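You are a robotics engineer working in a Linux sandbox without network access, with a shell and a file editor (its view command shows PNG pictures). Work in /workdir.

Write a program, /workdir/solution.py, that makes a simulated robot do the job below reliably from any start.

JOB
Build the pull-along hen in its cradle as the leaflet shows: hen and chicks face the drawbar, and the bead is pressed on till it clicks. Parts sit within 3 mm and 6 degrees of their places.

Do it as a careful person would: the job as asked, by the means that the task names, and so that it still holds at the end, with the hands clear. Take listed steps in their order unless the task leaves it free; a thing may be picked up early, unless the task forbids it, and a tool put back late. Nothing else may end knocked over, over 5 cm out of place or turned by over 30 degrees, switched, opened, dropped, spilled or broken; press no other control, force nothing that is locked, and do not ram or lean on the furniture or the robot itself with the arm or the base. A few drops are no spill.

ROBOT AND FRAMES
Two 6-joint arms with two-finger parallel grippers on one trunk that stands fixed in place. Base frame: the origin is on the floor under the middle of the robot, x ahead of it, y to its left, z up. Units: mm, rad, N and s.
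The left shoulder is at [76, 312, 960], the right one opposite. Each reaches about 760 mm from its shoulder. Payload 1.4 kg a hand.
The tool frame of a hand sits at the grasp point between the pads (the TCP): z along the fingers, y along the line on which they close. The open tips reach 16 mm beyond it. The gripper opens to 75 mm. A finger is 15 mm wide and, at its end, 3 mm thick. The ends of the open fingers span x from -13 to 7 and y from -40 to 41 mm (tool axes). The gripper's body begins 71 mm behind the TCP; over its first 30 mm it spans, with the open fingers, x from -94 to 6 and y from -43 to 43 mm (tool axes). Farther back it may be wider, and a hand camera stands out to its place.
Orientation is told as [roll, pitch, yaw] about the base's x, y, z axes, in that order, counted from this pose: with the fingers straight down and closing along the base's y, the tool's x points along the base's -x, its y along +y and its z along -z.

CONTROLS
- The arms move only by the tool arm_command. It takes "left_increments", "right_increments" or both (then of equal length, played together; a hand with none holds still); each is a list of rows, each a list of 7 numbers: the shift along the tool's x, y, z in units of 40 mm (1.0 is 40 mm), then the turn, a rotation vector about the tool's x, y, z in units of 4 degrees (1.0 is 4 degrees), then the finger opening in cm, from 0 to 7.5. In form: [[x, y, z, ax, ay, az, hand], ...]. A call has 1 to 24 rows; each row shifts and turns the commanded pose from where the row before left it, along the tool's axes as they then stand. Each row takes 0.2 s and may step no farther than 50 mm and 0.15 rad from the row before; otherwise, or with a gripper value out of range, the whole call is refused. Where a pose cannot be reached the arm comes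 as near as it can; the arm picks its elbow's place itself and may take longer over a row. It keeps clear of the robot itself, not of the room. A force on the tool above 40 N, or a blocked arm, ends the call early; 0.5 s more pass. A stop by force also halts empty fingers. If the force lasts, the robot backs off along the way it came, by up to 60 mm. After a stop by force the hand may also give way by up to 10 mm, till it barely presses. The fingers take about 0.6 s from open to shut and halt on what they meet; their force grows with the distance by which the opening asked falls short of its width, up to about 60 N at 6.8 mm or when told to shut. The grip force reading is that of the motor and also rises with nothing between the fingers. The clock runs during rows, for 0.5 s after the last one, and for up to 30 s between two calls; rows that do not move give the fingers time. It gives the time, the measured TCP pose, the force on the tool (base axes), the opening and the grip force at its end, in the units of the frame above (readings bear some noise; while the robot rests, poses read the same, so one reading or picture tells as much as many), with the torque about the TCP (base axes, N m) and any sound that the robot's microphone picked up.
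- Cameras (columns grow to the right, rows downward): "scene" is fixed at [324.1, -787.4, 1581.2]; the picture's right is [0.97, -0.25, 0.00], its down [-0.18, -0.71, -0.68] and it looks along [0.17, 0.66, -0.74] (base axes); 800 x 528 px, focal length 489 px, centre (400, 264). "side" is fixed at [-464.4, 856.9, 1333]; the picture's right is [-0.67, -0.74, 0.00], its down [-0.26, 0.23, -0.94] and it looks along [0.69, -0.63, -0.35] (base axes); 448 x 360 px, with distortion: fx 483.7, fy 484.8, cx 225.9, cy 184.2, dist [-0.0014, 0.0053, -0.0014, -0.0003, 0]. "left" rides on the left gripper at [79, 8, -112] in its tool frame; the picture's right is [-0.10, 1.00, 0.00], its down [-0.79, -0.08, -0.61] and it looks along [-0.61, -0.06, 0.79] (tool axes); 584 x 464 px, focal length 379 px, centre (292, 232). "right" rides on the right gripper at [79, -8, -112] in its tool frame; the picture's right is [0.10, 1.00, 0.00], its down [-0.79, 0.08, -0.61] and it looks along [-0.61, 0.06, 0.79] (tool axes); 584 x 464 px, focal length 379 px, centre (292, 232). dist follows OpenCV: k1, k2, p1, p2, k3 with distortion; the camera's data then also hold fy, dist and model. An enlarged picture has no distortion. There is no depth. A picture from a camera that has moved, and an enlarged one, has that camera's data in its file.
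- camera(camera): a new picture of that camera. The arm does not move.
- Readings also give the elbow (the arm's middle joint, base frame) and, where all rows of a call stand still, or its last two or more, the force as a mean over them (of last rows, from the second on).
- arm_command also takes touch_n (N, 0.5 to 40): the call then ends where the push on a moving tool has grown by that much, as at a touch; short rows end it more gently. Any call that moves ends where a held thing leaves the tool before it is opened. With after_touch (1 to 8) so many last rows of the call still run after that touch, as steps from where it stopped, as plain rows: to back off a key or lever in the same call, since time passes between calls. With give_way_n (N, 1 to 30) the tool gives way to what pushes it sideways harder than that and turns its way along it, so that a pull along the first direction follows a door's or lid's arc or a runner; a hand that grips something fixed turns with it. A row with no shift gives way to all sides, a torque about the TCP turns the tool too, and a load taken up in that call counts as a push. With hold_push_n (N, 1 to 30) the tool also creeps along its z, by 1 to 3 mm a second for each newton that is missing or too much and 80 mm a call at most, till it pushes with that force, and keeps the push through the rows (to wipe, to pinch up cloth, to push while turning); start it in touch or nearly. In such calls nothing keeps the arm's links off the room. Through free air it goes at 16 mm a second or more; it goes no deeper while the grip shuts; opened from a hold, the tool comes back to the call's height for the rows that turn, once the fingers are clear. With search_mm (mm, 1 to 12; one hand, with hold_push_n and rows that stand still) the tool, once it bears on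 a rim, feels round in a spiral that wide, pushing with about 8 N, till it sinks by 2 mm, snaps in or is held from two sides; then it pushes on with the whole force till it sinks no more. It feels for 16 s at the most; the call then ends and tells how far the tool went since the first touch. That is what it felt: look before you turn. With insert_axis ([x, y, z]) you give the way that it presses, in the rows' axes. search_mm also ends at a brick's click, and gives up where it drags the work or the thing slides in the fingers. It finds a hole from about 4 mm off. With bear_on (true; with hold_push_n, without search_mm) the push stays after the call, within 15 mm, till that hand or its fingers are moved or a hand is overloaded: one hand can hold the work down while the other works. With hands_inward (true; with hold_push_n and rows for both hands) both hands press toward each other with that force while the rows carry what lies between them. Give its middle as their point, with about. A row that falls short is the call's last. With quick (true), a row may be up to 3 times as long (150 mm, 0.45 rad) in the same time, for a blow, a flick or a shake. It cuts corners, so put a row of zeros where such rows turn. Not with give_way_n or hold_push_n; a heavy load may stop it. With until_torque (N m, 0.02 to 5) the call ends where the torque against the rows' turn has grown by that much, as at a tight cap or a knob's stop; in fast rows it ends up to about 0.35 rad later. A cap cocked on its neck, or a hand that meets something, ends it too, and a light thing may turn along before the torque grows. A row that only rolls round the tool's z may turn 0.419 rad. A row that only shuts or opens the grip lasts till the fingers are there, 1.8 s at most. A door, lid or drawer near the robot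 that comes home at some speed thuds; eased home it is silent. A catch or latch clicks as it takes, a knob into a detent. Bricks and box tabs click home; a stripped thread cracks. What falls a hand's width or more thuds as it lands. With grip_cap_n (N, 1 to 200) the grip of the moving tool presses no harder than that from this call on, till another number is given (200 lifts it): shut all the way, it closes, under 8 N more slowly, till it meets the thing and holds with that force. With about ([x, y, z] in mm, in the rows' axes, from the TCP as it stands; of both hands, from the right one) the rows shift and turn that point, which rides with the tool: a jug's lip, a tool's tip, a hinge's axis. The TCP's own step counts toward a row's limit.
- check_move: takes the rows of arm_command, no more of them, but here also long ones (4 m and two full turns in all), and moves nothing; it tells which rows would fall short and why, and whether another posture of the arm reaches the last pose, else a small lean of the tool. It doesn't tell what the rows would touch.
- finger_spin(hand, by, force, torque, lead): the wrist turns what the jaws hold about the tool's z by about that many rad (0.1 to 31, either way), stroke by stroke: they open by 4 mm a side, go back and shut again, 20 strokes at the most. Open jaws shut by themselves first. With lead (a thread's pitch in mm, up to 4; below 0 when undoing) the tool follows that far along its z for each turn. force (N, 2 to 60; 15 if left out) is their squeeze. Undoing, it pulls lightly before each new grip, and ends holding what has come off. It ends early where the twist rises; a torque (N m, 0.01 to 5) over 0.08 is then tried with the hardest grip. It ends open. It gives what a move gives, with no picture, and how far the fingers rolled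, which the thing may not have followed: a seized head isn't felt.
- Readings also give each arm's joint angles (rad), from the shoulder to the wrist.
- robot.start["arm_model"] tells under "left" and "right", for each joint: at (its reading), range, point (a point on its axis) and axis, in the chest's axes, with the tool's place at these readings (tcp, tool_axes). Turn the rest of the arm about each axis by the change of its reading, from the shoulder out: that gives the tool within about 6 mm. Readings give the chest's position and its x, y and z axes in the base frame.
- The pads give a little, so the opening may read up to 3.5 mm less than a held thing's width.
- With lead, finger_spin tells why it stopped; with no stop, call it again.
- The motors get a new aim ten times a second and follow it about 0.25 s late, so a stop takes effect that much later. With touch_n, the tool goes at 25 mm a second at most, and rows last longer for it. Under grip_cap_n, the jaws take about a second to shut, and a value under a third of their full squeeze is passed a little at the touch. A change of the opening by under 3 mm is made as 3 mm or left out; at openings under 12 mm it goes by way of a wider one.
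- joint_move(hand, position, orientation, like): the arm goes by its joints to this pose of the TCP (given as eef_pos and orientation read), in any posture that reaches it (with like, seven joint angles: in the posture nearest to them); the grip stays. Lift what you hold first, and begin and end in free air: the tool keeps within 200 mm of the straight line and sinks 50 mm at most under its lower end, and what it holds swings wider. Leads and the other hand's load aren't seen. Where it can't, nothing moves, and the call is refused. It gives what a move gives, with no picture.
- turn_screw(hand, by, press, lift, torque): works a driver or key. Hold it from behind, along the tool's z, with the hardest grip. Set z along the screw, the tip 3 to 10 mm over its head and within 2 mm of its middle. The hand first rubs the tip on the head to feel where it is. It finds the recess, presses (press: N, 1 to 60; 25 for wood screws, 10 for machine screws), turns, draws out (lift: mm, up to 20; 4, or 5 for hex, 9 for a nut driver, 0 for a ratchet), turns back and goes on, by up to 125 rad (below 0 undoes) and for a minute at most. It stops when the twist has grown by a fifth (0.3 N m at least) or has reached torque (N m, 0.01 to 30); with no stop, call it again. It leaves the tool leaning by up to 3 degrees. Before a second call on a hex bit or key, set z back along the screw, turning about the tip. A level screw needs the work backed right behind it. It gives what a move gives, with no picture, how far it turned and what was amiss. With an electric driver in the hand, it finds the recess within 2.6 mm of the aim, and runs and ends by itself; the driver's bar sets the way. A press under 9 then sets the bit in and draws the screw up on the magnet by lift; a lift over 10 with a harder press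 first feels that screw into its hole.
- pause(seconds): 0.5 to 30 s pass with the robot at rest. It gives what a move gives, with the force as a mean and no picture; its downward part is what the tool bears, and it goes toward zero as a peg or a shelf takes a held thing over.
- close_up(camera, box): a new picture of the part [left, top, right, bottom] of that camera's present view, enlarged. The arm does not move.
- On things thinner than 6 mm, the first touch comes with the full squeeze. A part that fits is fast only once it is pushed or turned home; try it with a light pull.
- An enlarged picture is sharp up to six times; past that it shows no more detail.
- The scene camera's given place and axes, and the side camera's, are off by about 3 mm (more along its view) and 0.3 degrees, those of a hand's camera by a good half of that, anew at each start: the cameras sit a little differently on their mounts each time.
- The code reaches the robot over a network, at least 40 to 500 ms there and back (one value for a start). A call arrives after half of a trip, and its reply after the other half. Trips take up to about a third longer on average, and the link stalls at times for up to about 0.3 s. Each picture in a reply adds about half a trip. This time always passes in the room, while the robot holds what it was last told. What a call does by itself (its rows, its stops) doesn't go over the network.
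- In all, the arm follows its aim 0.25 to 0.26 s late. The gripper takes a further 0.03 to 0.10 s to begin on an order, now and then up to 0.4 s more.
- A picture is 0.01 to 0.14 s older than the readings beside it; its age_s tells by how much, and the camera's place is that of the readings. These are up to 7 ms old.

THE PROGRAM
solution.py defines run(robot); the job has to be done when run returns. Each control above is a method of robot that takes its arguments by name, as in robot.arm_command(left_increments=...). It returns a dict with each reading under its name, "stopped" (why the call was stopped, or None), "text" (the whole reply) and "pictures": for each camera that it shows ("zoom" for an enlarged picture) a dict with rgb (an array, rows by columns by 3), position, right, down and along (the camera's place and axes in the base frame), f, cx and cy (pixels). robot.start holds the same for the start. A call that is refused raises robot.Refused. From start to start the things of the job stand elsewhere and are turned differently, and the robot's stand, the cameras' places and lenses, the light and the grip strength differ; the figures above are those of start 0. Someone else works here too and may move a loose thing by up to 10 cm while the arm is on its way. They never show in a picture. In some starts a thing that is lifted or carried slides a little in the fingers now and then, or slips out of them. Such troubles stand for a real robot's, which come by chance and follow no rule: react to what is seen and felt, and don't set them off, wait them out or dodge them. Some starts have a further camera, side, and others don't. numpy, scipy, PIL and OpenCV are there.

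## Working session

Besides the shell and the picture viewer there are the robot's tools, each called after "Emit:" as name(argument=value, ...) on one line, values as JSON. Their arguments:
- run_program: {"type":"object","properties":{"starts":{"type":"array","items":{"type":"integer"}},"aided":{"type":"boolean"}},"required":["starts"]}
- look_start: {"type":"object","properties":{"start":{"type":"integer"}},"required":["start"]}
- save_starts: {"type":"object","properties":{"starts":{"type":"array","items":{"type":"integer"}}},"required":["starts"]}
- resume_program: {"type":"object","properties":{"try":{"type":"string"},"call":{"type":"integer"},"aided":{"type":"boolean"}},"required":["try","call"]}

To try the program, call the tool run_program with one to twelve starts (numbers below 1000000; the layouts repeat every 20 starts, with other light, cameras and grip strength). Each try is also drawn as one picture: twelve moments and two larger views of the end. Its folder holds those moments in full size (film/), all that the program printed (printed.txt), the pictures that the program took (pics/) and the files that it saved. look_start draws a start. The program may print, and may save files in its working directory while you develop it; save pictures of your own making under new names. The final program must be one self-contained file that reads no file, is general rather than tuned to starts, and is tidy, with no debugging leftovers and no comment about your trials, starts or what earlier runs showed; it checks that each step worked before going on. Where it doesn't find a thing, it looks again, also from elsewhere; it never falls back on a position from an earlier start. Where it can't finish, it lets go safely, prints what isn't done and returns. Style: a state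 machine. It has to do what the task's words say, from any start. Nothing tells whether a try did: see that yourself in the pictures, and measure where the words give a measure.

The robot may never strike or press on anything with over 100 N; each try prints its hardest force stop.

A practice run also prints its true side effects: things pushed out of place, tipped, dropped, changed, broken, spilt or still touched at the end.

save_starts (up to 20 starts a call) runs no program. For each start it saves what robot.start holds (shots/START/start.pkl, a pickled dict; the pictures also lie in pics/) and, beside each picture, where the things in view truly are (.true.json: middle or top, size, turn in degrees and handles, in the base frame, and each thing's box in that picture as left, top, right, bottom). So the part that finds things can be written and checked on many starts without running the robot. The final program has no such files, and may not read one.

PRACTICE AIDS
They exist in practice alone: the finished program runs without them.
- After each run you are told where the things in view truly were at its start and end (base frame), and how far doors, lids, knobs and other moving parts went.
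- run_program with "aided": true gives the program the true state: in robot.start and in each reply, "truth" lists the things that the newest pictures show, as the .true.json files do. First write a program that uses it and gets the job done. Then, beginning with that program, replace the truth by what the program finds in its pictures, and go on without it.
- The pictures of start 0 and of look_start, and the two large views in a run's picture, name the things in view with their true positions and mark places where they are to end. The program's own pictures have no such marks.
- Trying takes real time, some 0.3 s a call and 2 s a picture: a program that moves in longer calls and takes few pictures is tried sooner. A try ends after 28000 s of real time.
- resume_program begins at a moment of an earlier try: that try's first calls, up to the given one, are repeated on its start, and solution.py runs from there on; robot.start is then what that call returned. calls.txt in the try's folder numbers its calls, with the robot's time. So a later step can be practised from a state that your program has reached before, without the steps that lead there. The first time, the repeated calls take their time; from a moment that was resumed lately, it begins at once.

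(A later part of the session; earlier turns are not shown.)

```bash
cd /workdir && cat src/m_job.py
```

```text
# ---------------------------------------------------------------- fitting a part

GRIP_FORCE, PAD_GIVE = 45.0, 1.7
ENTRY, HOME = 5.0, 1.3
ON_GRIP = np.array([1.3, 0.7, 1.3])
IN_HAND, SEATED = spread(0.6, 1.5), spread(0.4, 1.0)
ASIDES = 0.9 * np.array([(0, 0), (0, 0), (1, 0), (-1, 0), (0, 1), (0, -1)])
FORCES = (1.5, 3, 5, 8, 12, 17, 22, 27, 32)
SIDEWAYS_FORCE = 12.0


class Fitting:
    """The part in a hand on its way into a seat. Its progress is told in mm short of home."""

    def __init__(self, cell, part, move):
        self.cell, self.part, self.arm, self.seat = cell, part, move.arm, move.seat
        likeness = nearest_likeness(part.kind, move.pose)
        part.put(self.arm, part.local @ inv(likeness), IN_HAND)
        final, out = move.pose @ inv(likeness), self.seat.local_out
        self.stop, self.lean = final[:3, 3] @ out, final[:3, :3]
        self.hover = self.seat.depth + HOVER
        self.front = out * (part.shape.points @ out).min()
        self.planned_hold, self.tries = part.local, 0
        self.arm.heard = ""

    def aim(self, short):
        """The tool's pose with the part so far short of home."""
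        aside = ASIDES[self.tries] @ np.eye(3)[self.seat.local_out == 0]
        return self.seat.pose @ frame(short * self.seat.local_out + aside, self.lean) @ inv(self.part.local)

    @property
    def tip(self):
        """The end of the part that goes in first, in the tool's frame."""
        return place(self.part.local, self.front)

    @property
    def mouth(self):
        return place(self.seat.pose, self.front + self.seat.depth * self.seat.local_out)

    @property
    def short(self):
        return self.seat.misfit(self.part.pose)[0]

    @property
    def slid(self):
        mm, degrees = apart(self.planned_hold, self.part.local)
        return mm > 3 or degrees > 7

    @property
    def arrived(self):
        if self.part.kind == "bead":
            return "snap" in self.arm.heard or "click" in self.arm.heard
        return self.short < self.stop + (1.5 if self.stop or self.seat is not self.seat.whole else 0.7)

    def watch(self):
        self.part.loosen(IN_HAND / 2)
        seen = self.cell.look([self.arm.side, self.arm.other.side], [*stack(self.seat.host), self.part], self.mouth)
        if seen[-1] is False:
            raise Missing(self.part)

    def settle(self, short, within):
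        """Brings the part so far short of home, and within so many mm of its line."""
        self.arm.settle(self.aim(short), within + 2 * np.abs(self.seat.local_out), self.tip, self.seat.pose[:3, :3])

    def advance(self, step, force):
        """Pushes the part on, and tells how far it went."""
        before = self.short
        self.arm.press(self.aim(max(before - step, self.stop - 0.8)), -force * self.seat.out, self.tip, pace=2.5)
        self.seat.host.jostle()
        return before - self.short


# ---------------------------------------------------------------- the job

MOST_SETBACKS = 8


class State(Enum):
    SURVEY = auto()
    CHOOSE = auto()
    REACH = auto()
    GRASP = auto()
    ROUTE = auto()
    APPROACH = auto()
    LINE_UP = auto()
    ENTER = auto()
    PUSH = auto()
    RELEASE = auto()
    CHECK = auto()
    TAMP = auto()
    SQUEEZE = auto()
    INSPECT = auto()
    RECOVER = auto()
    SEARCH = auto()
    PUT_DOWN = auto()
    FINISH = auto()
    DONE = auto()


class Job:
    """The state machine: each state is a method of the same name, which gives the next state."""

    def __init__(self, robot):
        self.cell = Cell(robot)
        self.seats = unpack(self.cell)
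        self.setbacks, self.inspections = Counter(), 0
        self.seat = self.part = self.move = self.fitting = self.suspect = self.attempt = None

    def run(self, state=State.SURVEY):
        while state is not State.DONE:
            try:
                state = getattr(self, state.name.lower())()
            except (Setback, self.cell.robot.Refused) as trouble:
                print(f"{state.name}: {trouble}")
                self.setbacks[self.seat] += 1
                self.suspect = getattr(trouble, "thing", self.suspect)
                state = State.RECOVER if self.setbacks[self.seat] < MOST_SETBACKS + 4 else State.DONE
        left = [seat.name for seat in self.seats if not seat.done]
        print("Not done: " + ", ".join(left) if left else "The hen is built.")

    @property
    def held(self):
        return next((thing for thing in self.cell.things if thing.holder), None)

    def survey(self):
        """Finds the things, and learns the errors of both arms from them."""
        cell, scene = self.cell, self.cell.cameras["scene"]
        roots = [thing for thing in cell.things if thing.parent is None]
        for shot in itertools.chain([(scene, scene.view(cell.robot.start["pictures"]["scene"]))], overviews(cell)):
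            if shot[0].parent:
                for node in [shot[0].parent] + [thing for thing in (*roots, cell.chassis) if thing.known]:
                    cell.measure([shot], node)
            for thing in roots:
                if not thing.found and (thing.kind in FIXTURES or shot[0].parent):
                    find(cell, shot, thing, *next(grounds(cell, thing)))
        return State.CHOOSE

    def best_move(self, parts):
        """The part that is easiest to bring to the seat, and what to do with it first."""
        relays = [seat.perch for seat in self.seats
                  if seat.kind == self.seat.kind and seat.kind in PERCHES and not (seat.part or seat.perch.part)]
        for least in (0.4, -1.0, -2.5):
            best, chosen = Move(), None
            for part in parts:
                move = Routes(self.cell, part, least).first_move(self.seat, relays, best.cost)
                if move.cost < best.cost:
                    best, chosen = move, part
            if chosen:
                return chosen, best
        return None, None

    def choose(self):
        """Takes up the leaflet's next seat."""
        seat = next((seat for seat in self.seats if not seat.done), None)
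        if seat is not self.seat:
            for arm in self.cell.arms.values():
                arm.mishaps.clear()
        self.seat, self.fitting = seat, None
        if self.setbacks[seat] >= MOST_SETBACKS:
            return State.FINISH
        if seat is None:
            return State.INSPECT
        if seat.part and seat.kind in ("pin", "wing") and self.setbacks[seat] % 4 < 3:
            self.part = seat.part
            return State.TAMP if seat.kind == "pin" else State.SQUEEZE
        spare = [thing for thing in self.cell.things
                 if thing.kind == seat.kind and not (thing.seat and thing.seat in self.seats)]
        begun = [thing for thing in spare if not thing.seat or thing.seat.whole in self.seats]
        parts = [seat.part] if seat.part else begun or spare
        lost = [thing for thing in lineage(seat.host) + lineage(parts[0]) if not thing.found]
        if lost:
            self.suspect = lost[0]
            return State.SEARCH
        self.part, self.move = self.best_move([part for part in parts if part.known])
        if self.part is None:
            raise Setback(f"there is no way to bring the {seat.name}")
        return State.REACH

    def grasp_pose(self, back=0.0):
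        return self.part.pose @ self.move.grip @ frame(-back * Z)

    def sight(self):
        """Looks at the part that is about to be taken."""
        arm, nodes = self.move.arm, stack(self.part)
        seen = self.cell.look([arm.side] + [arm.other.side] * bool(self.part.holder), nodes)
        if seen[-1] is False:
            raise Missing(nodes[seen.index(False)])

    def reach(self):
        """Brings the open hand before the part, wherever that is."""
        cell, part, arm = self.cell, self.part, self.move.arm
        if part.holder:
            travel(cell, part.holder, self.move.meeting)
        self.attempt = arm, self.grasp_pose()
        set_opening(cell, arm, self.move.width + TAKING_PLAY)
        travel(cell, arm, self.grasp_pose(BACK_OFF), short=45)
        expected = part.pose
        self.sight()
        if apart(expected, part.pose)[0] > 12 and not part.holder:
            return State.CHOOSE
        travel(cell, arm, self.grasp_pose(BACK_OFF))
        if part.seat and part.seat.hold:
            hold_down(cell, arm.other, -part.seat.hold, [self.grasp_pose(), arm.pose])
        return State.GRASP

    def grasp(self):
        """Closes on the part, frees it from its place or the other hand, and sees how it is held."""
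        cell, part, arm = self.cell, self.part, self.move.arm
        giver = part.holder
        arm.settle(self.grasp_pose(BACK_OFF - 8), (3, 2, 4))
        self.sight()
        arm.escape = -BACK_OFF * self.grasp_pose()[:3, 2]
        arm.go(self.grasp_pose(12), pace=6)
        arm.go(self.grasp_pose(3), pace=5)
        arm.settle(self.grasp_pose(), ON_GRIP)
        arm.shut(GRIP_FORCE)
        if abs(arm.gap + PAD_GIVE - self.move.width) > 4:
            raise Setback(f"the {part.kind} is not held as planned")
        arm.escape = None if giver else way_out(part.seat, part.pose)
        part.jostle()
        part.unseat()
        part.put(arm, inv(self.move.grip), spread(1, 3))
        if giver:
            giver.escape = -BACK_OFF * giver.pose[:3, 2]
            giver.spread_to(giver.gap + PAD_GIVE + LEAVING_PLAY)
        arm.get_clear()
        arm.other.get_clear()
        if cell.look([arm.side] + [arm.other.side] * bool(giver), [part]) == [False]:
            raise Missing(part)
        return State.ROUTE

    def route(self):
        """Chooses the next move by how the part lies in the hand."""
        self.part, self.move = self.best_move([self.held])
        if self.part is None:
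            self.setbacks[self.seat] += 1
            return State.PUT_DOWN
        return State.APPROACH if self.move.grip is None else State.REACH

    def approach(self):
        """Brings the part before its seat, with the other hand's camera watching."""
        cell, arm = self.cell, self.move.arm
        fitting = self.fitting = Fitting(cell, self.part, self.move)
        self.attempt = arm, fitting.aim(fitting.stop)
        travel(cell, arm, fitting.aim(fitting.hover), short=20)
        own = unit(cell.cameras[arm.side].pose[:3, 3] - fitting.mouth)
        post_observer(cell, arm.other, fitting.mouth, [self.part, fitting.seat.host],
                      [own, fitting.seat.out + 0.5 * own], work=[fitting.aim(fitting.hover), fitting.aim(fitting.stop)])
        fitting.watch()
        if fitting.slid:
            return State.ROUTE
        travel(cell, arm, fitting.aim(fitting.hover))
        return State.LINE_UP

    def line_up(self):
        """Corrects the hand until the pictures agree that the part is before the seat."""
        fitting = self.fitting
        arm, seat = fitting.arm, fitting.seat
        for _ in range(3):
            aim = fitting.aim(fitting.hover)
            fitting.settle(fitting.hover, 1.5)
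            fitting.watch()
            if fitting.slid:
                return State.ROUTE
            if strides(aim, fitting.aim(fitting.hover)) < 2.5:
                break
        if seat.hold and arm.other.escape is None:
            hold_down(self.cell, arm.other, seat.hold, [arm.pose, fitting.aim(fitting.stop)])
            fitting.watch()
        return State.ENTER

    def enter(self):
        """Puts the part in by the first few mm, or draws it back to try a little to one side."""
        fitting = self.fitting
        arm, seat = fitting.arm, fitting.seat
        arm.escape = (ENTRY + HOVER) * seat.out
        arm.go(fitting.aim(seat.depth + 2.5), pace=4)
        fitting.settle(seat.depth + 2.5, 0.65)
        fitting.advance(fitting.short - seat.depth + ENTRY, 2.0 * abs(seat.hold))
        fitting.watch()
        short, aside, _ = seat.misfit(self.part.pose)
        if short < seat.depth - 2.2 and aside < 2.5:
            return State.PUSH
        arm.get_clear()
        fitting.tries += 1
        if fitting.tries == len(ASIDES):
            raise Setback(f"the {seat.kind} does not go in")
        return State.LINE_UP

    def push(self):
        """Pushes no harder than it takes to bring the part home."""
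        fitting = self.fitting
        for force in FORCES:
            if force > SIDEWAYS_FORCE and not fitting.seat.local_out[2]:
                break
            while not fitting.arrived and fitting.advance(4.0, force) > 1.2:
                pass
            if fitting.arrived:
                fitting.watch()
                if fitting.arrived or fitting.slid:
                    break
        return State.RELEASE

    def release(self):
        fitting, part = self.fitting, self.part
        arm, seat, short = fitting.arm, fitting.seat, max(fitting.short, 0)
        arm.relax()
        arm.spread_to(arm.gap + PAD_GIVE + LEAVING_PLAY)
        arm.escape = -BACK_OFF * arm.pose[:3, 2]
        seat.receive(part, SEATED, short)
        part.loosen(spread(0.5 + 0.5 * short * np.abs(seat.local_out), 1.5))
        arm.get_clear()
        seat.host.jostle()
        if part.kind == "bead" and not fitting.arrived:
            raise Setback("the bead did not click")
        return State.CHECK

    def judge(self, seat, sides):
        """Looks whether the part in a seat sits well; None if the pictures do not tell."""
        seen = self.cell.look(sides, stack(seat.part), seat.middle, max(WINDOW, seat.part.shape.radius + 15))[-1]
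        if seen is False:
            raise Missing(seat.part)
        short, aside, degrees = seat.misfit(seat.part.pose)
        excess = short - (HOME if seat is seat.whole else 4)
        doubt = np.sqrt(seat.local_out @ doubt_between(seat.part, seat.host, seat.pose)[:3, :3] @ seat.local_out)
        if seen is None or doubt > max(0.6, abs(excess) / 1.5):
            return None
        return bool(excess < 0 and aside < 2.2 and degrees < 4.5)

    def check(self):
        """Sees how the part sits now that it has been let go; if it is hidden, from elsewhere."""
        cell, seat, fitting, self.fitting = self.cell, self.part.seat, self.fitting, None
        may_press = fitting and seat is self.seat and seat.kind in ("pin", "wing")
        good = self.judge(seat, [*cell.arms])
        if may_press and not (good or good is None and seat.misfit(self.part.pose)[0] < HOME):
            return State.TAMP if seat.kind == "pin" else State.SQUEEZE
        for arm in cell.arms.values():
            arm.get_clear()
        for arm in cell.arms.values():
            if good is None and post_observer(cell, arm, seat.middle, [self.part], [seat.out]):
                good = self.judge(seat, [arm.side])
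        if not good:
            raise Setback(f"the {seat.name} does not sit well")
        seat.done = seat is self.seat
        return State.CHOOSE

    def tamp(self):
        """Presses a pin home with shut fingertips, harder if that has failed before."""
        cell, pin, seat = self.cell, self.part, self.seat

        def head():
            return place(pin.pose, pin.shape.points[:, 2].max() * Z)

        free = [arm for arm in cell.arms.values() if arm.escape is None]
        pose, _, arm = min(((*bearing_pose(cell, arm, [head()], [arm.other.pose if arm.other not in free
                                                                 else arm.other.pose_at(arm.other.home)]), arm)
                            for arm in free), key=lambda plan: plan[1])
        come_to_bear(cell, arm, pose)
        if arm.other in free:
            hold_down(cell, arm.other, seat.hold, [pose])
        cell.look([arm.side], stack(pin))
        tip = fingertip(pose)
        pose = frame(head() + 2 * pose[:3, 2] * [1, 1, 0] - pose[:3, :3] @ tip, pose[:3, :3])
        arm.settle(shifted(pose, 3 * Z), (0.8, 0.8, 2), tip, np.eye(3))
        arm.go(pose, pace=5, pressing=True)
        for force in FORCES[2:None if self.setbacks[seat] else -2]:
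            miss = arm.miss(pose, tip)
            if np.linalg.norm(miss[:2]) > 4 or miss[2] < -seat.misfit(pin.pose)[0] - 4:
                break
            arm.press(shifted(pose, min(miss[2] - 1, 0) * Z), -force * Z, tip)
        seat.receive(pin, SEATED)
        pin.loosen(spread([0, 0, 3], 0))
        arm.get_clear()
        seat.host.jostle()
        return State.CHECK

    def squeeze(self):
        """Presses the wings home between the fingers, across the hen."""
        cell, seat = self.cell, self.seat
        hen = seat.host
        wings = [other for other in self.seats if other.kind == "wing" and other.part]
        flanks = np.array([flank(hen, wings, side) for side in (1, -1)])
        (high, low), now = flanks.T[0] * [1, -1], flanks.T[1] * [1, -1]
        middle = (high + low + now.sum()) / 4
        grips = squeezing_grips(middle, high - low)
        obstacles = cell.obstacles([wing.part for wing in wings] + [hen])
        opening = 2 * np.abs(now - middle).max() + TAKING_PLAY
        plans = [(*best_grip(grips, [Stop(arm, grips, hen.pose[None], 0, 0 * Z, opening - high + low, obstacles, 0.4)])[:2], arm)
                 for arm in cell.arms.values()]
        cost, grip, arm = min(plans, key=lambda plan: plan[0])
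        if np.isinf(cost):
            raise Setback("there is no way to press the wings on")
        for each in cell.arms.values():
            each.get_clear()
        self.part, self.move = hen, Move(cost, arm, grips.frames[grip])
        set_opening(cell, arm, opening)
        travel(cell, arm, self.grasp_pose(BACK_OFF + 10))
        self.sight()
        arm.escape = -(BACK_OFF + 10) * arm.pose[:3, 2]
        arm.go(self.grasp_pose(5), pace=6)
        arm.settle(self.grasp_pose(), ON_GRIP)
        arm.shut(GRIP_FORCE)
        arm.spread_to(arm.gap + PAD_GIVE + TAKING_PLAY)
        for wing in wings:
            wing.receive(wing.part, SEATED)
            wing.part.loosen(spread([2, 0, 0], 0))
        arm.get_clear()
        hen.jostle()
        self.part = seat.part
        return State.CHECK

    def inspect(self):
        """Looks over the finished toy; whatever is amiss is taken up again."""
        self.inspections += 1
        if self.inspections > 3:
            return State.FINISH
        for side, y in (("left", 90), ("right", -90)):
            seats = [seat for seat in self.seats if (seat.pose[1, 3] - self.cell.chassis.pose[1, 3]) * y > 0]
            post_observer(self.cell, self.cell.arms[side], place(self.cell.chassis.pose, (0, y, 40)),
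                          [seat.part for seat in seats], (), (280, 400))
            for seat in seats:
                seat.part.loosen(SEATED / 2)
                seat.done = self.judge(seat, [side, "scene"]) is not False
        return State.FINISH if all(seat.done for seat in self.seats) else State.CHOOSE

    def recover(self):
        """Gets both hands clear after a setback, and finds out what they still hold."""
        cell, part, fitting = self.cell, self.held, self.fitting
        if self.attempt:
            self.attempt[0].mishaps.append(self.attempt[1])
        if part and part.holder.gap < 3:
            self.suspect = part
            part.put(None, part.pose, STILL)
            part.found, part = False, None
        if part and fitting and fitting.arm.escape is not None and fitting.short < fitting.seat.depth - 3:
            self.suspect = None
            return State.RELEASE
        for arm in sorted(cell.arms.values(), key=lambda arm: arm.pressing):
            if arm.opening == 0 and arm.gap > 3 and not (part and part.holder is arm):
                arm.spread_to(arm.gap + PAD_GIVE + TAKING_PLAY)
            arm.get_clear()
        self.fitting = None
        if self.setbacks[self.seat] >= MOST_SETBACKS:
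            return State.PUT_DOWN if part else State.FINISH
        if part and self.suspect is part and self.setbacks[self.seat] % 3 == 0:
            return State.PUT_DOWN
        if part:
            self.suspect = None
            return State.ROUTE
        return State.SEARCH if self.suspect else State.CHOOSE

    def search(self):
        cell, thing, self.suspect = self.cell, self.suspect, None
        near = thing.pose[:3, 3] if np.any(thing.base[:2, 3]) or thing.parent else None
        if near is not None:
            near[2] = min(near[2], CHASSIS_TOP)
        if thing.seat:
            thing.seat.done = False
        thing.unseat()
        if thing is cell.chassis:
            thing = thing.parent
        seats = {thing.origin, self.seat, self.seat and self.seat.kind in PERCHES and self.seat.perch}
        seats = [seat for seat in seats if seat and seat.kind == thing.kind and not seat.part and seat.host.known]
        thing.found = False
        if not search_for(cell, thing, near, seats):
            self.setbacks[self.seat] += 3
            raise Setback(f"the {thing.kind} is nowhere to be seen")
        return State.CHOOSE

    def put_down(self):
        """Lays the held part on the table, to take it anew or to leave it there."""
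        part = self.held
        arm = part.holder
        pose = laying_pose(self.cell, part)
        travel(self.cell, arm, shifted(pose, 25 * Z))
        arm.go(pose, pace=5)
        arm.spread_to(arm.gap + PAD_GIVE + TAKING_PLAY)
        part.put(None, part.pose, STILL)
        part.origin, self.suspect, arm.escape = None, part, 50 * Z
        arm.get_clear()
        return State.SEARCH if self.setbacks[self.seat] < MOST_SETBACKS else State.FINISH

    def finish(self):
        for arm in self.cell.arms.values():
            park(self.cell, arm)
        return State.DONE


def run(robot):
    Job(robot).run()
```

```bash
cd /workdir && cat src/h_cell.py src/k_travel.py
```

```text
# ---------------------------------------------------------------- the cell

TABLE, WINDOW = 740.0, 65.0
TABLE_GREY = np.array([165.0, 161.0, 156.0])
FEWEST_EDGES, SURE = 15, 0.55
PICTURE_FLOOR = spread(0.12, 0.05)
STILL, SHIFTED = spread(0.3, 0.2), spread(3, 6)
FIXTURES = ("cradle", "chassis", "tray1", "tray2")


def on_table(mm, degrees):
    """The spread of something that can only slide and turn on its base."""
    return spread([mm, mm, 0.03 * min(mm, 10)], [0.02, 0.02, degrees])


PINCH_POINT = frame([0, 0, 8])
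SLID = spread([4, 0.6, 4], [3, 10, 3])


class Thing(Node):
    """A part or a fixture, with its shape. A held part's doubts are given along the hand's axes."""

    def __init__(self, belief, kind, parent, base, sigma):
        super().__init__(belief, parent, base, sigma)
        self.kind, self.shape = kind, SHAPES[kind]
        self.found, self.play = True, sigma
        self.seat = self.origin = None

    @property
    def holder(self):
        return self.parent if isinstance(self.parent, Arm) else None

    @property
    def known(self):
        return all(thing.found for thing in lineage(self))

    @property
    def wander(self):
        """How far it may go when something disturbs it."""
        if self.holder:
            return SLID
        if self.kind == "chassis":
            return spread(1.5, [0.5, 5, 0.4])
        return SHIFTED if self.parent or self.kind not in FIXTURES else on_table(12, 4)

    def _doubt(self, sigma):
        axes = twists(inv(self.base) @ PINCH_POINT) if self.holder else np.eye(6)
        return axes * sigma ** 2 @ axes.T

    def put(self, parent, base, sigma):
        self.parent, self.base, self.play = parent, base, sigma
        self.belief.fade(self.index, 0, self._doubt(sigma))

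    def loosen(self, sigma):
        if not isinstance(self.parent, Thing):
            self.base, self.belief.x[self.index] = self.local, 0
        self.belief.fade(self.index, 1, self._doubt(sigma))

    def jostle(self):
        """It may have moved within the play that it has on its host, and so may they on theirs."""
        for thing in lineage(self)[1:]:
            self.belief.fade(thing.index, 0.7, 0.7 * thing.play)

    def unseat(self):
        if self.seat:
            self.seat.part, self.seat, self.origin = None, None, self.seat


class Camera(Node):
    def __init__(self, belief, name, picture, arm=None):
        if arm is None:
            super().__init__(belief, None, camera_pose(picture), spread([3, 3, 6], 0.4))
        else:
            super().__init__(belief, arm, inv(arm.read) @ camera_pose(picture), spread(2, 0.3))
        self.name, self.balance = name, None
        self.lens = View(picture)

    def covers(self, point):
        seen = place(inv(self.pose), point)
        return seen[2] > 40 and self.lens.inside(self.lens.pixels(seen), 10)

    def view(self, picture):
        if self.balance is None:
            self.balance = white_balance(View(picture, self.pose))
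        return View(picture, self.pose, (1, 1, 1) if self.balance is None else self.balance)


def white_balance(view):
    """Gains that make the table grey, or None if too little of it is seen."""
    spots = np.array([(x, y, TABLE) for x in range(350, 760, 10) for y in range(-600, 450, 10)])
    pixels = view.project(spots)
    pixels = pixels[view.inside(pixels)]
    if len(pixels) < 200:
        return None
    colours = view.sample(pixels[:, None])[:, 0]
    colours = colours[(np.linalg.norm(hues(colours)[:, :2], axis=1) < 0.28)
                      & (colours.mean(1) > 0.6 * np.percentile(colours.mean(1), 80))]
    if len(colours) < 100:
        return None
    grey = np.median(colours, 0)
    return TABLE_GREY / grey


class Cell:
    """The robot, the things on the table, and what is known of them."""

    def __init__(self, robot):
        self.robot, self.belief = robot, Belief()
        self.arms = {side: Arm(robot, self.belief, side) for side in ("left", "right")}
        self.arms["left"].other, self.arms["right"].other = self.arms["right"], self.arms["left"]
        self.cameras = {name: Camera(self.belief, name, picture, self.arms.get(name))
                        for name, picture in robot.start["pictures"].items()}
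        self.things, self.chassis = [], None

    def add(self, kind, parent, base, sigma):
        self.things.append(Thing(self.belief, kind, parent, base, sigma))
        return self.things[-1]

    def riding_on(self, node):
        """A thing and all that it carries."""
        return [node] + [t for child in self.things if child.parent is node for t in self.riding_on(child)]

    def obstacles(self, without=(), extra=()):
        return Obstacles([(t.shape, t.pose) for t in self.things if t.known and t not in without] + [*extra])

    def bodies(self, camera=None):
        """Everything that a camera can see, by its owner."""
        owned = [(thing, thing.shape, thing.pose) for thing in self.things if thing.known]
        for arm in self.arms.values():
            owned += [(arm, shape, pose) for shape, pose in arm_bodies(arm)
                      if shape is not LENS or camera is None or camera.parent is not arm]
        return [owner for owner, _, _ in owned], [(shape, pose) for _, shape, pose in owned]

    def snap(self, name, target=None, window=WINDOW):
        """A new picture; enlarged to so many mm around a point, if one is given."""
        camera = self.cameras[name]
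        if target is None:
            return camera, camera.view(self.robot.camera(camera=name)["pictures"][name])
        lens, point = camera.lens, place(inv(camera.pose), target)
        size = np.array([lens.width, lens.height])
        half = size / 2 * np.clip(2 * window * lens.f / max(point[2], 1) / lens.height, 1 / 6, 1)
        middle = np.clip(lens.pixels(point), half, size - half)
        box = [int(round(v)) for v in (*(middle - half), *(middle + half))]
        return camera, camera.view(self.robot.close_up(camera=name, box=box)["pictures"]["zoom"])

    def fit(self, shot, node, slack=STILL, blind=False):
        """Looks for a node, with what it carries, near where it should be; if blind, within slack only."""
        camera, view = shot
        view.pose = camera.pose
        owners, bodies = self.bodies(camera)
        group = self.riding_on(node) if isinstance(node, Thing) else [node]
        movers, leaders = ([i for i, owner in enumerate(owners) if owner in some] for some in (group, [node]))
        doubt = np.diag(slack ** 2) + (0 if blind else 1.5 * doubt_between(node, camera, node.pose))
        return Fit(view, bodies, movers, node.pose, doubt, None if blind else leaders)

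    def learn(self, shot, node):
        fit = self.fit(shot, node)
        if fit.expected >= FEWEST_EDGES and fit.sureness > SURE:
            self.belief.learn(relative_rows(node, shot[0], fit.start), fit.information, fit.pull, PICTURE_FLOOR)
        return fit

    def measure(self, shots, node):
        """Fits a node in pictures of the same moment, and learns from them.

        It counts as having moved only if that fits them clearly better.
        Tells whether it was found, or None if too little of it would show.
        """
        belief, base = self.belief, getattr(node, "base", None)
        before, outcomes = (belief.x, belief.P), []
        for first in [None, *range(len(shots))]:
            belief.x, belief.P, node.base = before[0].copy(), before[1].copy(), base
            if first is not None:
                node.loosen(node.wander)
            fits = [self.learn(shot, node) for shot in shots[first:] + shots[:first or 0]]
            fits = [fit for fit in fits if fit.expected >= FEWEST_EDGES]
            merit = np.mean([min(fit.support, fit.sureness) for fit in fits] or [0])
            found = any(fit.sureness > SURE for fit in fits) if fits else None
            outcomes.append((merit - 0.17 * (first is not None), found, belief.x, belief.P, node.base))
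            if first is None and (merit > 0.72 or not fits or not isinstance(node, Thing)):
                break
        if max(outcome[0] for outcome in outcomes) < 0.5:
            outcomes = outcomes[:1]
        _, found, belief.x, belief.P, node.base = max(outcomes, key=lambda outcome: outcome[0])
        return found

    def look(self, names, nodes, *zoom):
        shots = [self.snap(name, *zoom) for name in names if not zoom or self.cameras[name].covers(zoom[0])]
        return [self.measure(shots, node) for node in nodes]


def lineage(thing):
    """A thing and those it rides on, from the bottom up."""
    return (lineage(thing.parent) if isinstance(thing.parent, Thing) else []) + [thing]


def stack(thing):
    """The same without the cradle, which stays where it is."""
    return [member for member in lineage(thing) if member.kind != "cradle"]


# ---------------------------------------------------------------- travelling

TRAVEL_ROOM, AMPLE_ROOM, ELBOW_ROOM = 14.0, 30.0, 45.0
JOINT_LEVERS = np.array([480.0, 480.0, 350.0, 230.0, 180.0, 100.0])


class Space:
    """The room that an arm, with its load, has among the things and beside the other arm."""

    def __init__(self, cell, arm):
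        self.arm, other = arm, arm.other
        load = cell.riding_on(arm)[1:]
        self.load = np.concatenate([place(t.local, t.shape.sparse) for t in load] + [np.zeros((0, 3))])
        self.obstacles = cell.obstacles(load, hand_bodies(other.pose, other.gap))
        self.bulk = bulk_balls(other, other.pose)

    def room(self, postures):
        """The tool's pose and the least clearance in each posture."""
        tools = np.array([self.arm.pose_at(q) for q in postures])
        hand = np.concatenate([hand_balls(tools, np.full(len(tools), self.arm.gap)),
                               [np.c_[place(T, self.load), np.ones(len(self.load))] for T in tools]], 1)
        balls = np.concatenate([hand, [limb_balls(self.arm, q) for q in postures]], 1)
        bulky = balls[:, np.r_[np.nonzero(HAND[:, 4] == 0)[0], hand.shape[1]:balls.shape[1]]]
        return tools, np.min([self.obstacles.clearance(balls, AMPLE_ROOM), between_balls(hand, self.bulk),
                              between_balls(bulky, self.bulk) - BULK_ROOM + TRAVEL_ROOM, room_at_trunk(hand)], 0)


def detours(arm, q):
    """Postures that lead away from things."""
    tool = arm.pose_at(q)
    inward = unit((arm.chain.foot - tool[:3, 3]) * [1, 1, 0])
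    poses = [shifted(tool @ frame(-back * Z), up * Z + near * inward)
             for back, up, near in ((0, 40, 0), (0, 80, 0), (0, 140, 0), (45, 0, 0), (90, 0, 0), (40, 50, 0),
                                    (50, 110, 0), (0, 50, 40), (0, 100, 80), (0, 15, 70))]
    postures, room = arm.reach(np.array(poses))
    return [*postures[room > 2], *(q - [0, lift, 0, 0, 0, 0] for lift in (0.15, 0.35))]


def find_way(space, start, goal, thrift=1.0):
    """Postures that lead from one to the other with room to spare, and the room at each."""
    ends, end_room = space.room([start, goal])

    def spare(postures):
        tools, room = space.room(postures)
        needed = np.minimum(TRAVEL_ROOM / thrift, (end_room + 0.12 / thrift * strides(tools[:, None], ends) - 0.6).min(1))
        return room, room >= needed

    random = np.random.default_rng(int(thrift))
    scattered = (start + (goal - start) * random.random((40, 1)) + random.normal(0, 0.25, (40, 6))
                 - [0, 0.3, 0, 0, 0, 0]).clip(JOINT_RANGE[:, 0] + 0.1, JOINT_RANGE[:, 1] - 0.1)
    vias = np.array([*detours(space.arm, start), *detours(space.arm, goal), *scattered])
    nodes = np.vstack([start, goal, vias[spare(vias)[1] & (vias[:, 2] > ELBOW_ZERO + 0.1)]])
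    cost, legs = cdist(nodes * JOINT_LEVERS, nodes * JOINT_LEVERS) + 30, {}
    while True:
        total, before = dijkstra(cost, indices=0, return_predecessors=True)
        if np.isinf(total[1]):
            return find_way(space, start, goal, thrift + 1) if thrift < 2 else None
        route = [1]
        while route[0]:
            route.insert(0, before[route[0]])
        steps = list(zip(route, route[1:]))
        for a, b in (step for step in steps if step not in legs):
            postures = np.linspace(nodes[a], nodes[b], int(cost[a, b] / 16) + 2)[1:]
            room, enough = spare(postures)
            if not enough.all():
                cost[a, b] = cost[b, a] = np.inf
                break
            legs[a, b] = postures, room
        else:
            return [np.concatenate(part) for part in zip(*(legs[step] for step in steps))]


def follow(arm, postures, room, short):
    """Drives along a way, the slower the less room there is, and stops short of its end."""
    tools = np.array([arm.read] + [arm.chain.tool(q) for q in postures])
    rows = np.cumsum(strides(tools[1:], tools[:-1]) / np.clip(1.5 * room, 10, 45)).astype(int)
    far = np.nonzero(strides(tools[1:], tools[-1]) >= short)[0]
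    if len(far):
        kept = np.append(np.nonzero(np.diff(rows[:far[-1] + 1]))[0], far[-1])
        arm.drive(tools[kept + 1], pace=48)


def park(cell, arm):
    way = find_way(Space(cell, arm), arm.q, arm.home)
    if way is None:
        raise Setback(f"the {arm.side} arm has no way back")
    follow(arm, *way, 0)


def travel(cell, arm, goal, short=0.0):
    """Takes an arm to a tool pose. An idle arm that is in the way goes home first."""
    posture, room = arm.solve(goal)
    if room < -1:
        raise Setback(f"the {arm.side} arm cannot reach")
    other = arm.other
    idle = len(cell.riding_on(other)) == 1 and other.escape is None and np.abs(other.q - other.home).max() > 0.1
    crowded = idle and between_balls(arm_balls(arm, goal, arm.gap), arm_balls(other, other.pose, other.gap)) < ELBOW_ROOM
    way = None if crowded else find_way(Space(cell, arm), arm.q, posture)
    if way is None and idle:
        park(cell, other)
        way = find_way(Space(cell, arm), arm.q, posture)
    if way is None:
        raise Setback(f"the {arm.side} arm has no clear way")
    follow(arm, *way, short)


def set_opening(cell, arm, opening):
    """Opens or shuts an empty hand, after drawing it back from whatever the fingers would meet."""
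    if abs(arm.opening - opening) < 1:
        return
    other = arm.other
    obstacles, gaps = cell.obstacles(extra=hand_bodies(other.pose, other.gap)), np.linspace(arm.gap, opening, 12)
    for q in (arm.q, *detours(arm, arm.q)):
        if obstacles.clearance(hand_balls(np.array([arm.pose_at(q)] * len(gaps)), gaps)).min() > 4:
            if q is not arm.q:
                travel(cell, arm, arm.pose_at(q))
            break
    arm.spread_to(opening)


# ---------------------------------------------------------------- choosing viewpoints

def looking(eye, target):
    return frame(eye, tool_axes(target - eye, -Z + 1e-3 * X))


def in_sight(cell, eye, target, things, unseen):
    """How well some things near a point show from an eye, 0 to 1."""
    lens = dict(rgb=np.zeros((64, 64, 3)), f=32 * np.linalg.norm(target - eye) / (0.7 * WINDOW), cx=32, cy=32)
    view = View(lens, looking(eye, target))
    owners, bodies = cell.bodies()
    everything = Drawing(view, bodies, [i for i, owner in enumerate(owners) if owner is not unseen])
    merit = 1.0
    for thing in things:
        group = [owners.index(t) for t in cell.riding_on(thing)]
        shown = np.isin(everything.owners[everything.face], group).sum()
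        merit *= shown / max(np.count_nonzero(Drawing(view, bodies, group).face), 1)
    return merit


def crossing(rays, across):
    """How far rays are from running along any of some directions, 0 to 1."""
    return np.prod([np.linalg.norm(np.cross(rays, unit(a)), axis=-1) for a in across], 0) * np.ones(len(rays))


def viewpoint(cell, arm, target, things, across, distances, work):
    """A tool pose, clear of the other tool's poses, from which things near a point show well; and how well."""
    random, count = np.random.default_rng(0), 6000
    mount = cell.cameras[arm.side].local
    aside = np.c_[random.uniform(-20, -8, count), random.uniform(-10, 10, count), np.zeros(count)] * DEGREE
    turns = Rotation.random(count, random_state=0)
    eyes = frames(target - turns.apply(Z) * random.uniform(*distances, (count, 1)),
                  (turns * Rotation.from_rotvec(aside)).as_matrix())
    tools = eyes @ inv(mount)
    effort = strain(arm, tools) + np.linalg.norm((arm.reach(tools)[0] - arm.q) * JOINT_LEVERS, axis=1) / 900
    far = np.linalg.norm(eyes[:, :3, 3] - target, axis=1)
    rays = unit(eyes[:, :3, 3] - target)
    hoped = crossing(rays, across) * np.exp(-effort / 12) * (distances[0] / far) ** 0.4 * (rays[:, 2] > 0.12)
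    other = np.vstack([arm_balls(arm.other, T, arm.other.gap) for T in (arm.other.pose, *work)])
    space, best = Space(cell, arm), (None, 0.0)
    for _ in range(90):
        k = hoped.argmax()
        if hoped[k] <= best[1]:
            break
        if (between_balls(arm_balls(arm, tools[k], WIDE_OPEN), other) > ELBOW_ROOM + 5
                and space.room([arm.reach(tools[k])[0]])[1][0] > 25):
            merit = hoped[k] * in_sight(cell, eyes[k, :3, 3], target, things, arm)
            best = max(best, (tools[k], merit), key=lambda pair: pair[1])
            hoped[rays @ rays[k] > np.cos(12 * DEGREE)] = 0
        hoped[k] = 0
    return best


def post_observer(cell, arm, target, things, across=(), distances=(200, 400), work=()):
    """Takes an idle arm to where its camera sees things well, and tells whether there is such a place."""
    goal, merit = viewpoint(cell, arm, target, things, across, distances, work)
    if merit > 0.05:
        set_opening(cell, arm, WIDE_OPEN)
        travel(cell, arm, goal)
    return merit > 0.05


# ---------------------------------------------------------------- pressing with the fingertips

HOLD_OFFSET, HOLD_FORCE = 18.0, 26.0


def fingertip(axes):
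    """The point of shut fingers that meets a level face first."""
    return [1.4, 0, TIP + 0.8] - np.multiply.outer(np.clip(30 * axes[..., 2, 0], -5, 5), X)


def bearing_pose(cell, arm, spots, others):
    """Where shut fingertips can bear down on one of some spots, clear of the other tool's poses; and the cost."""
    random, count = np.random.default_rng(0), 5000
    angles = random.uniform(-1, 1, (count, 3)) * [180, 60, 10 if len(spots) == 1 else 30]
    axes = Rotation.from_euler("ZYX", angles, degrees=True).as_matrix() @ HAND_DOWN
    tools = frames(random.choice(spots, count) - np.einsum("nij,nj->ni", axes, fingertip(axes)), axes)
    cost = strain(arm, tools, 20 * Z) + 12 * (1 + tools[:, 2, 2])
    other = np.vstack([arm_balls(arm.other, T, arm.other.gap + LEAVING_PLAY) for T in others])
    order = np.argsort(cost)[:min(300, np.isfinite(cost).sum())]
    if len(order):
        order = order[cell.obstacles().clearance(hand_balls(shifted(tools[order], 7 * Z), 0 * order)) > 4.5]
    room = np.array([between_balls(bulk_balls(arm, T), other) for T in tools[order]])
    if not np.any(room > BULK_ROOM):
        return None, np.inf
    cost = np.where(room > BULK_ROOM, cost[order] + 100 / np.clip(room, 1, 120), np.inf)
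    return tools[order[cost.argmin()]], cost.min()


def come_to_bear(cell, arm, pose):
    """Brings shut fingertips to just above a pose."""
    if pose is None:
        raise Setback(f"the {arm.side} hand has no room to press")
    set_opening(cell, arm, 0)
    travel(cell, arm, shifted(pose, 28 * Z))
    arm.escape = 30 * Z
    arm.settle(shifted(pose, 8 * Z), (1.5, 1.5, 3), fingertip(pose), np.eye(3))


def hold_down(cell, arm, side, work):
    """Presses on one side of the chassis until the arm is told to get clear."""
    spots = place(cell.chassis.pose, [(side * HOLD_OFFSET, y, 0) for y in range(-165, 135, 3)])
    pose, _ = bearing_pose(cell, arm, spots, work)
    come_to_bear(cell, arm, pose)
    arm.go(pose, pace=3, pressing=True)
    arm.press(pose, -HOLD_FORCE * Z, fingertip(pose))
    cell.chassis.jostle()
```

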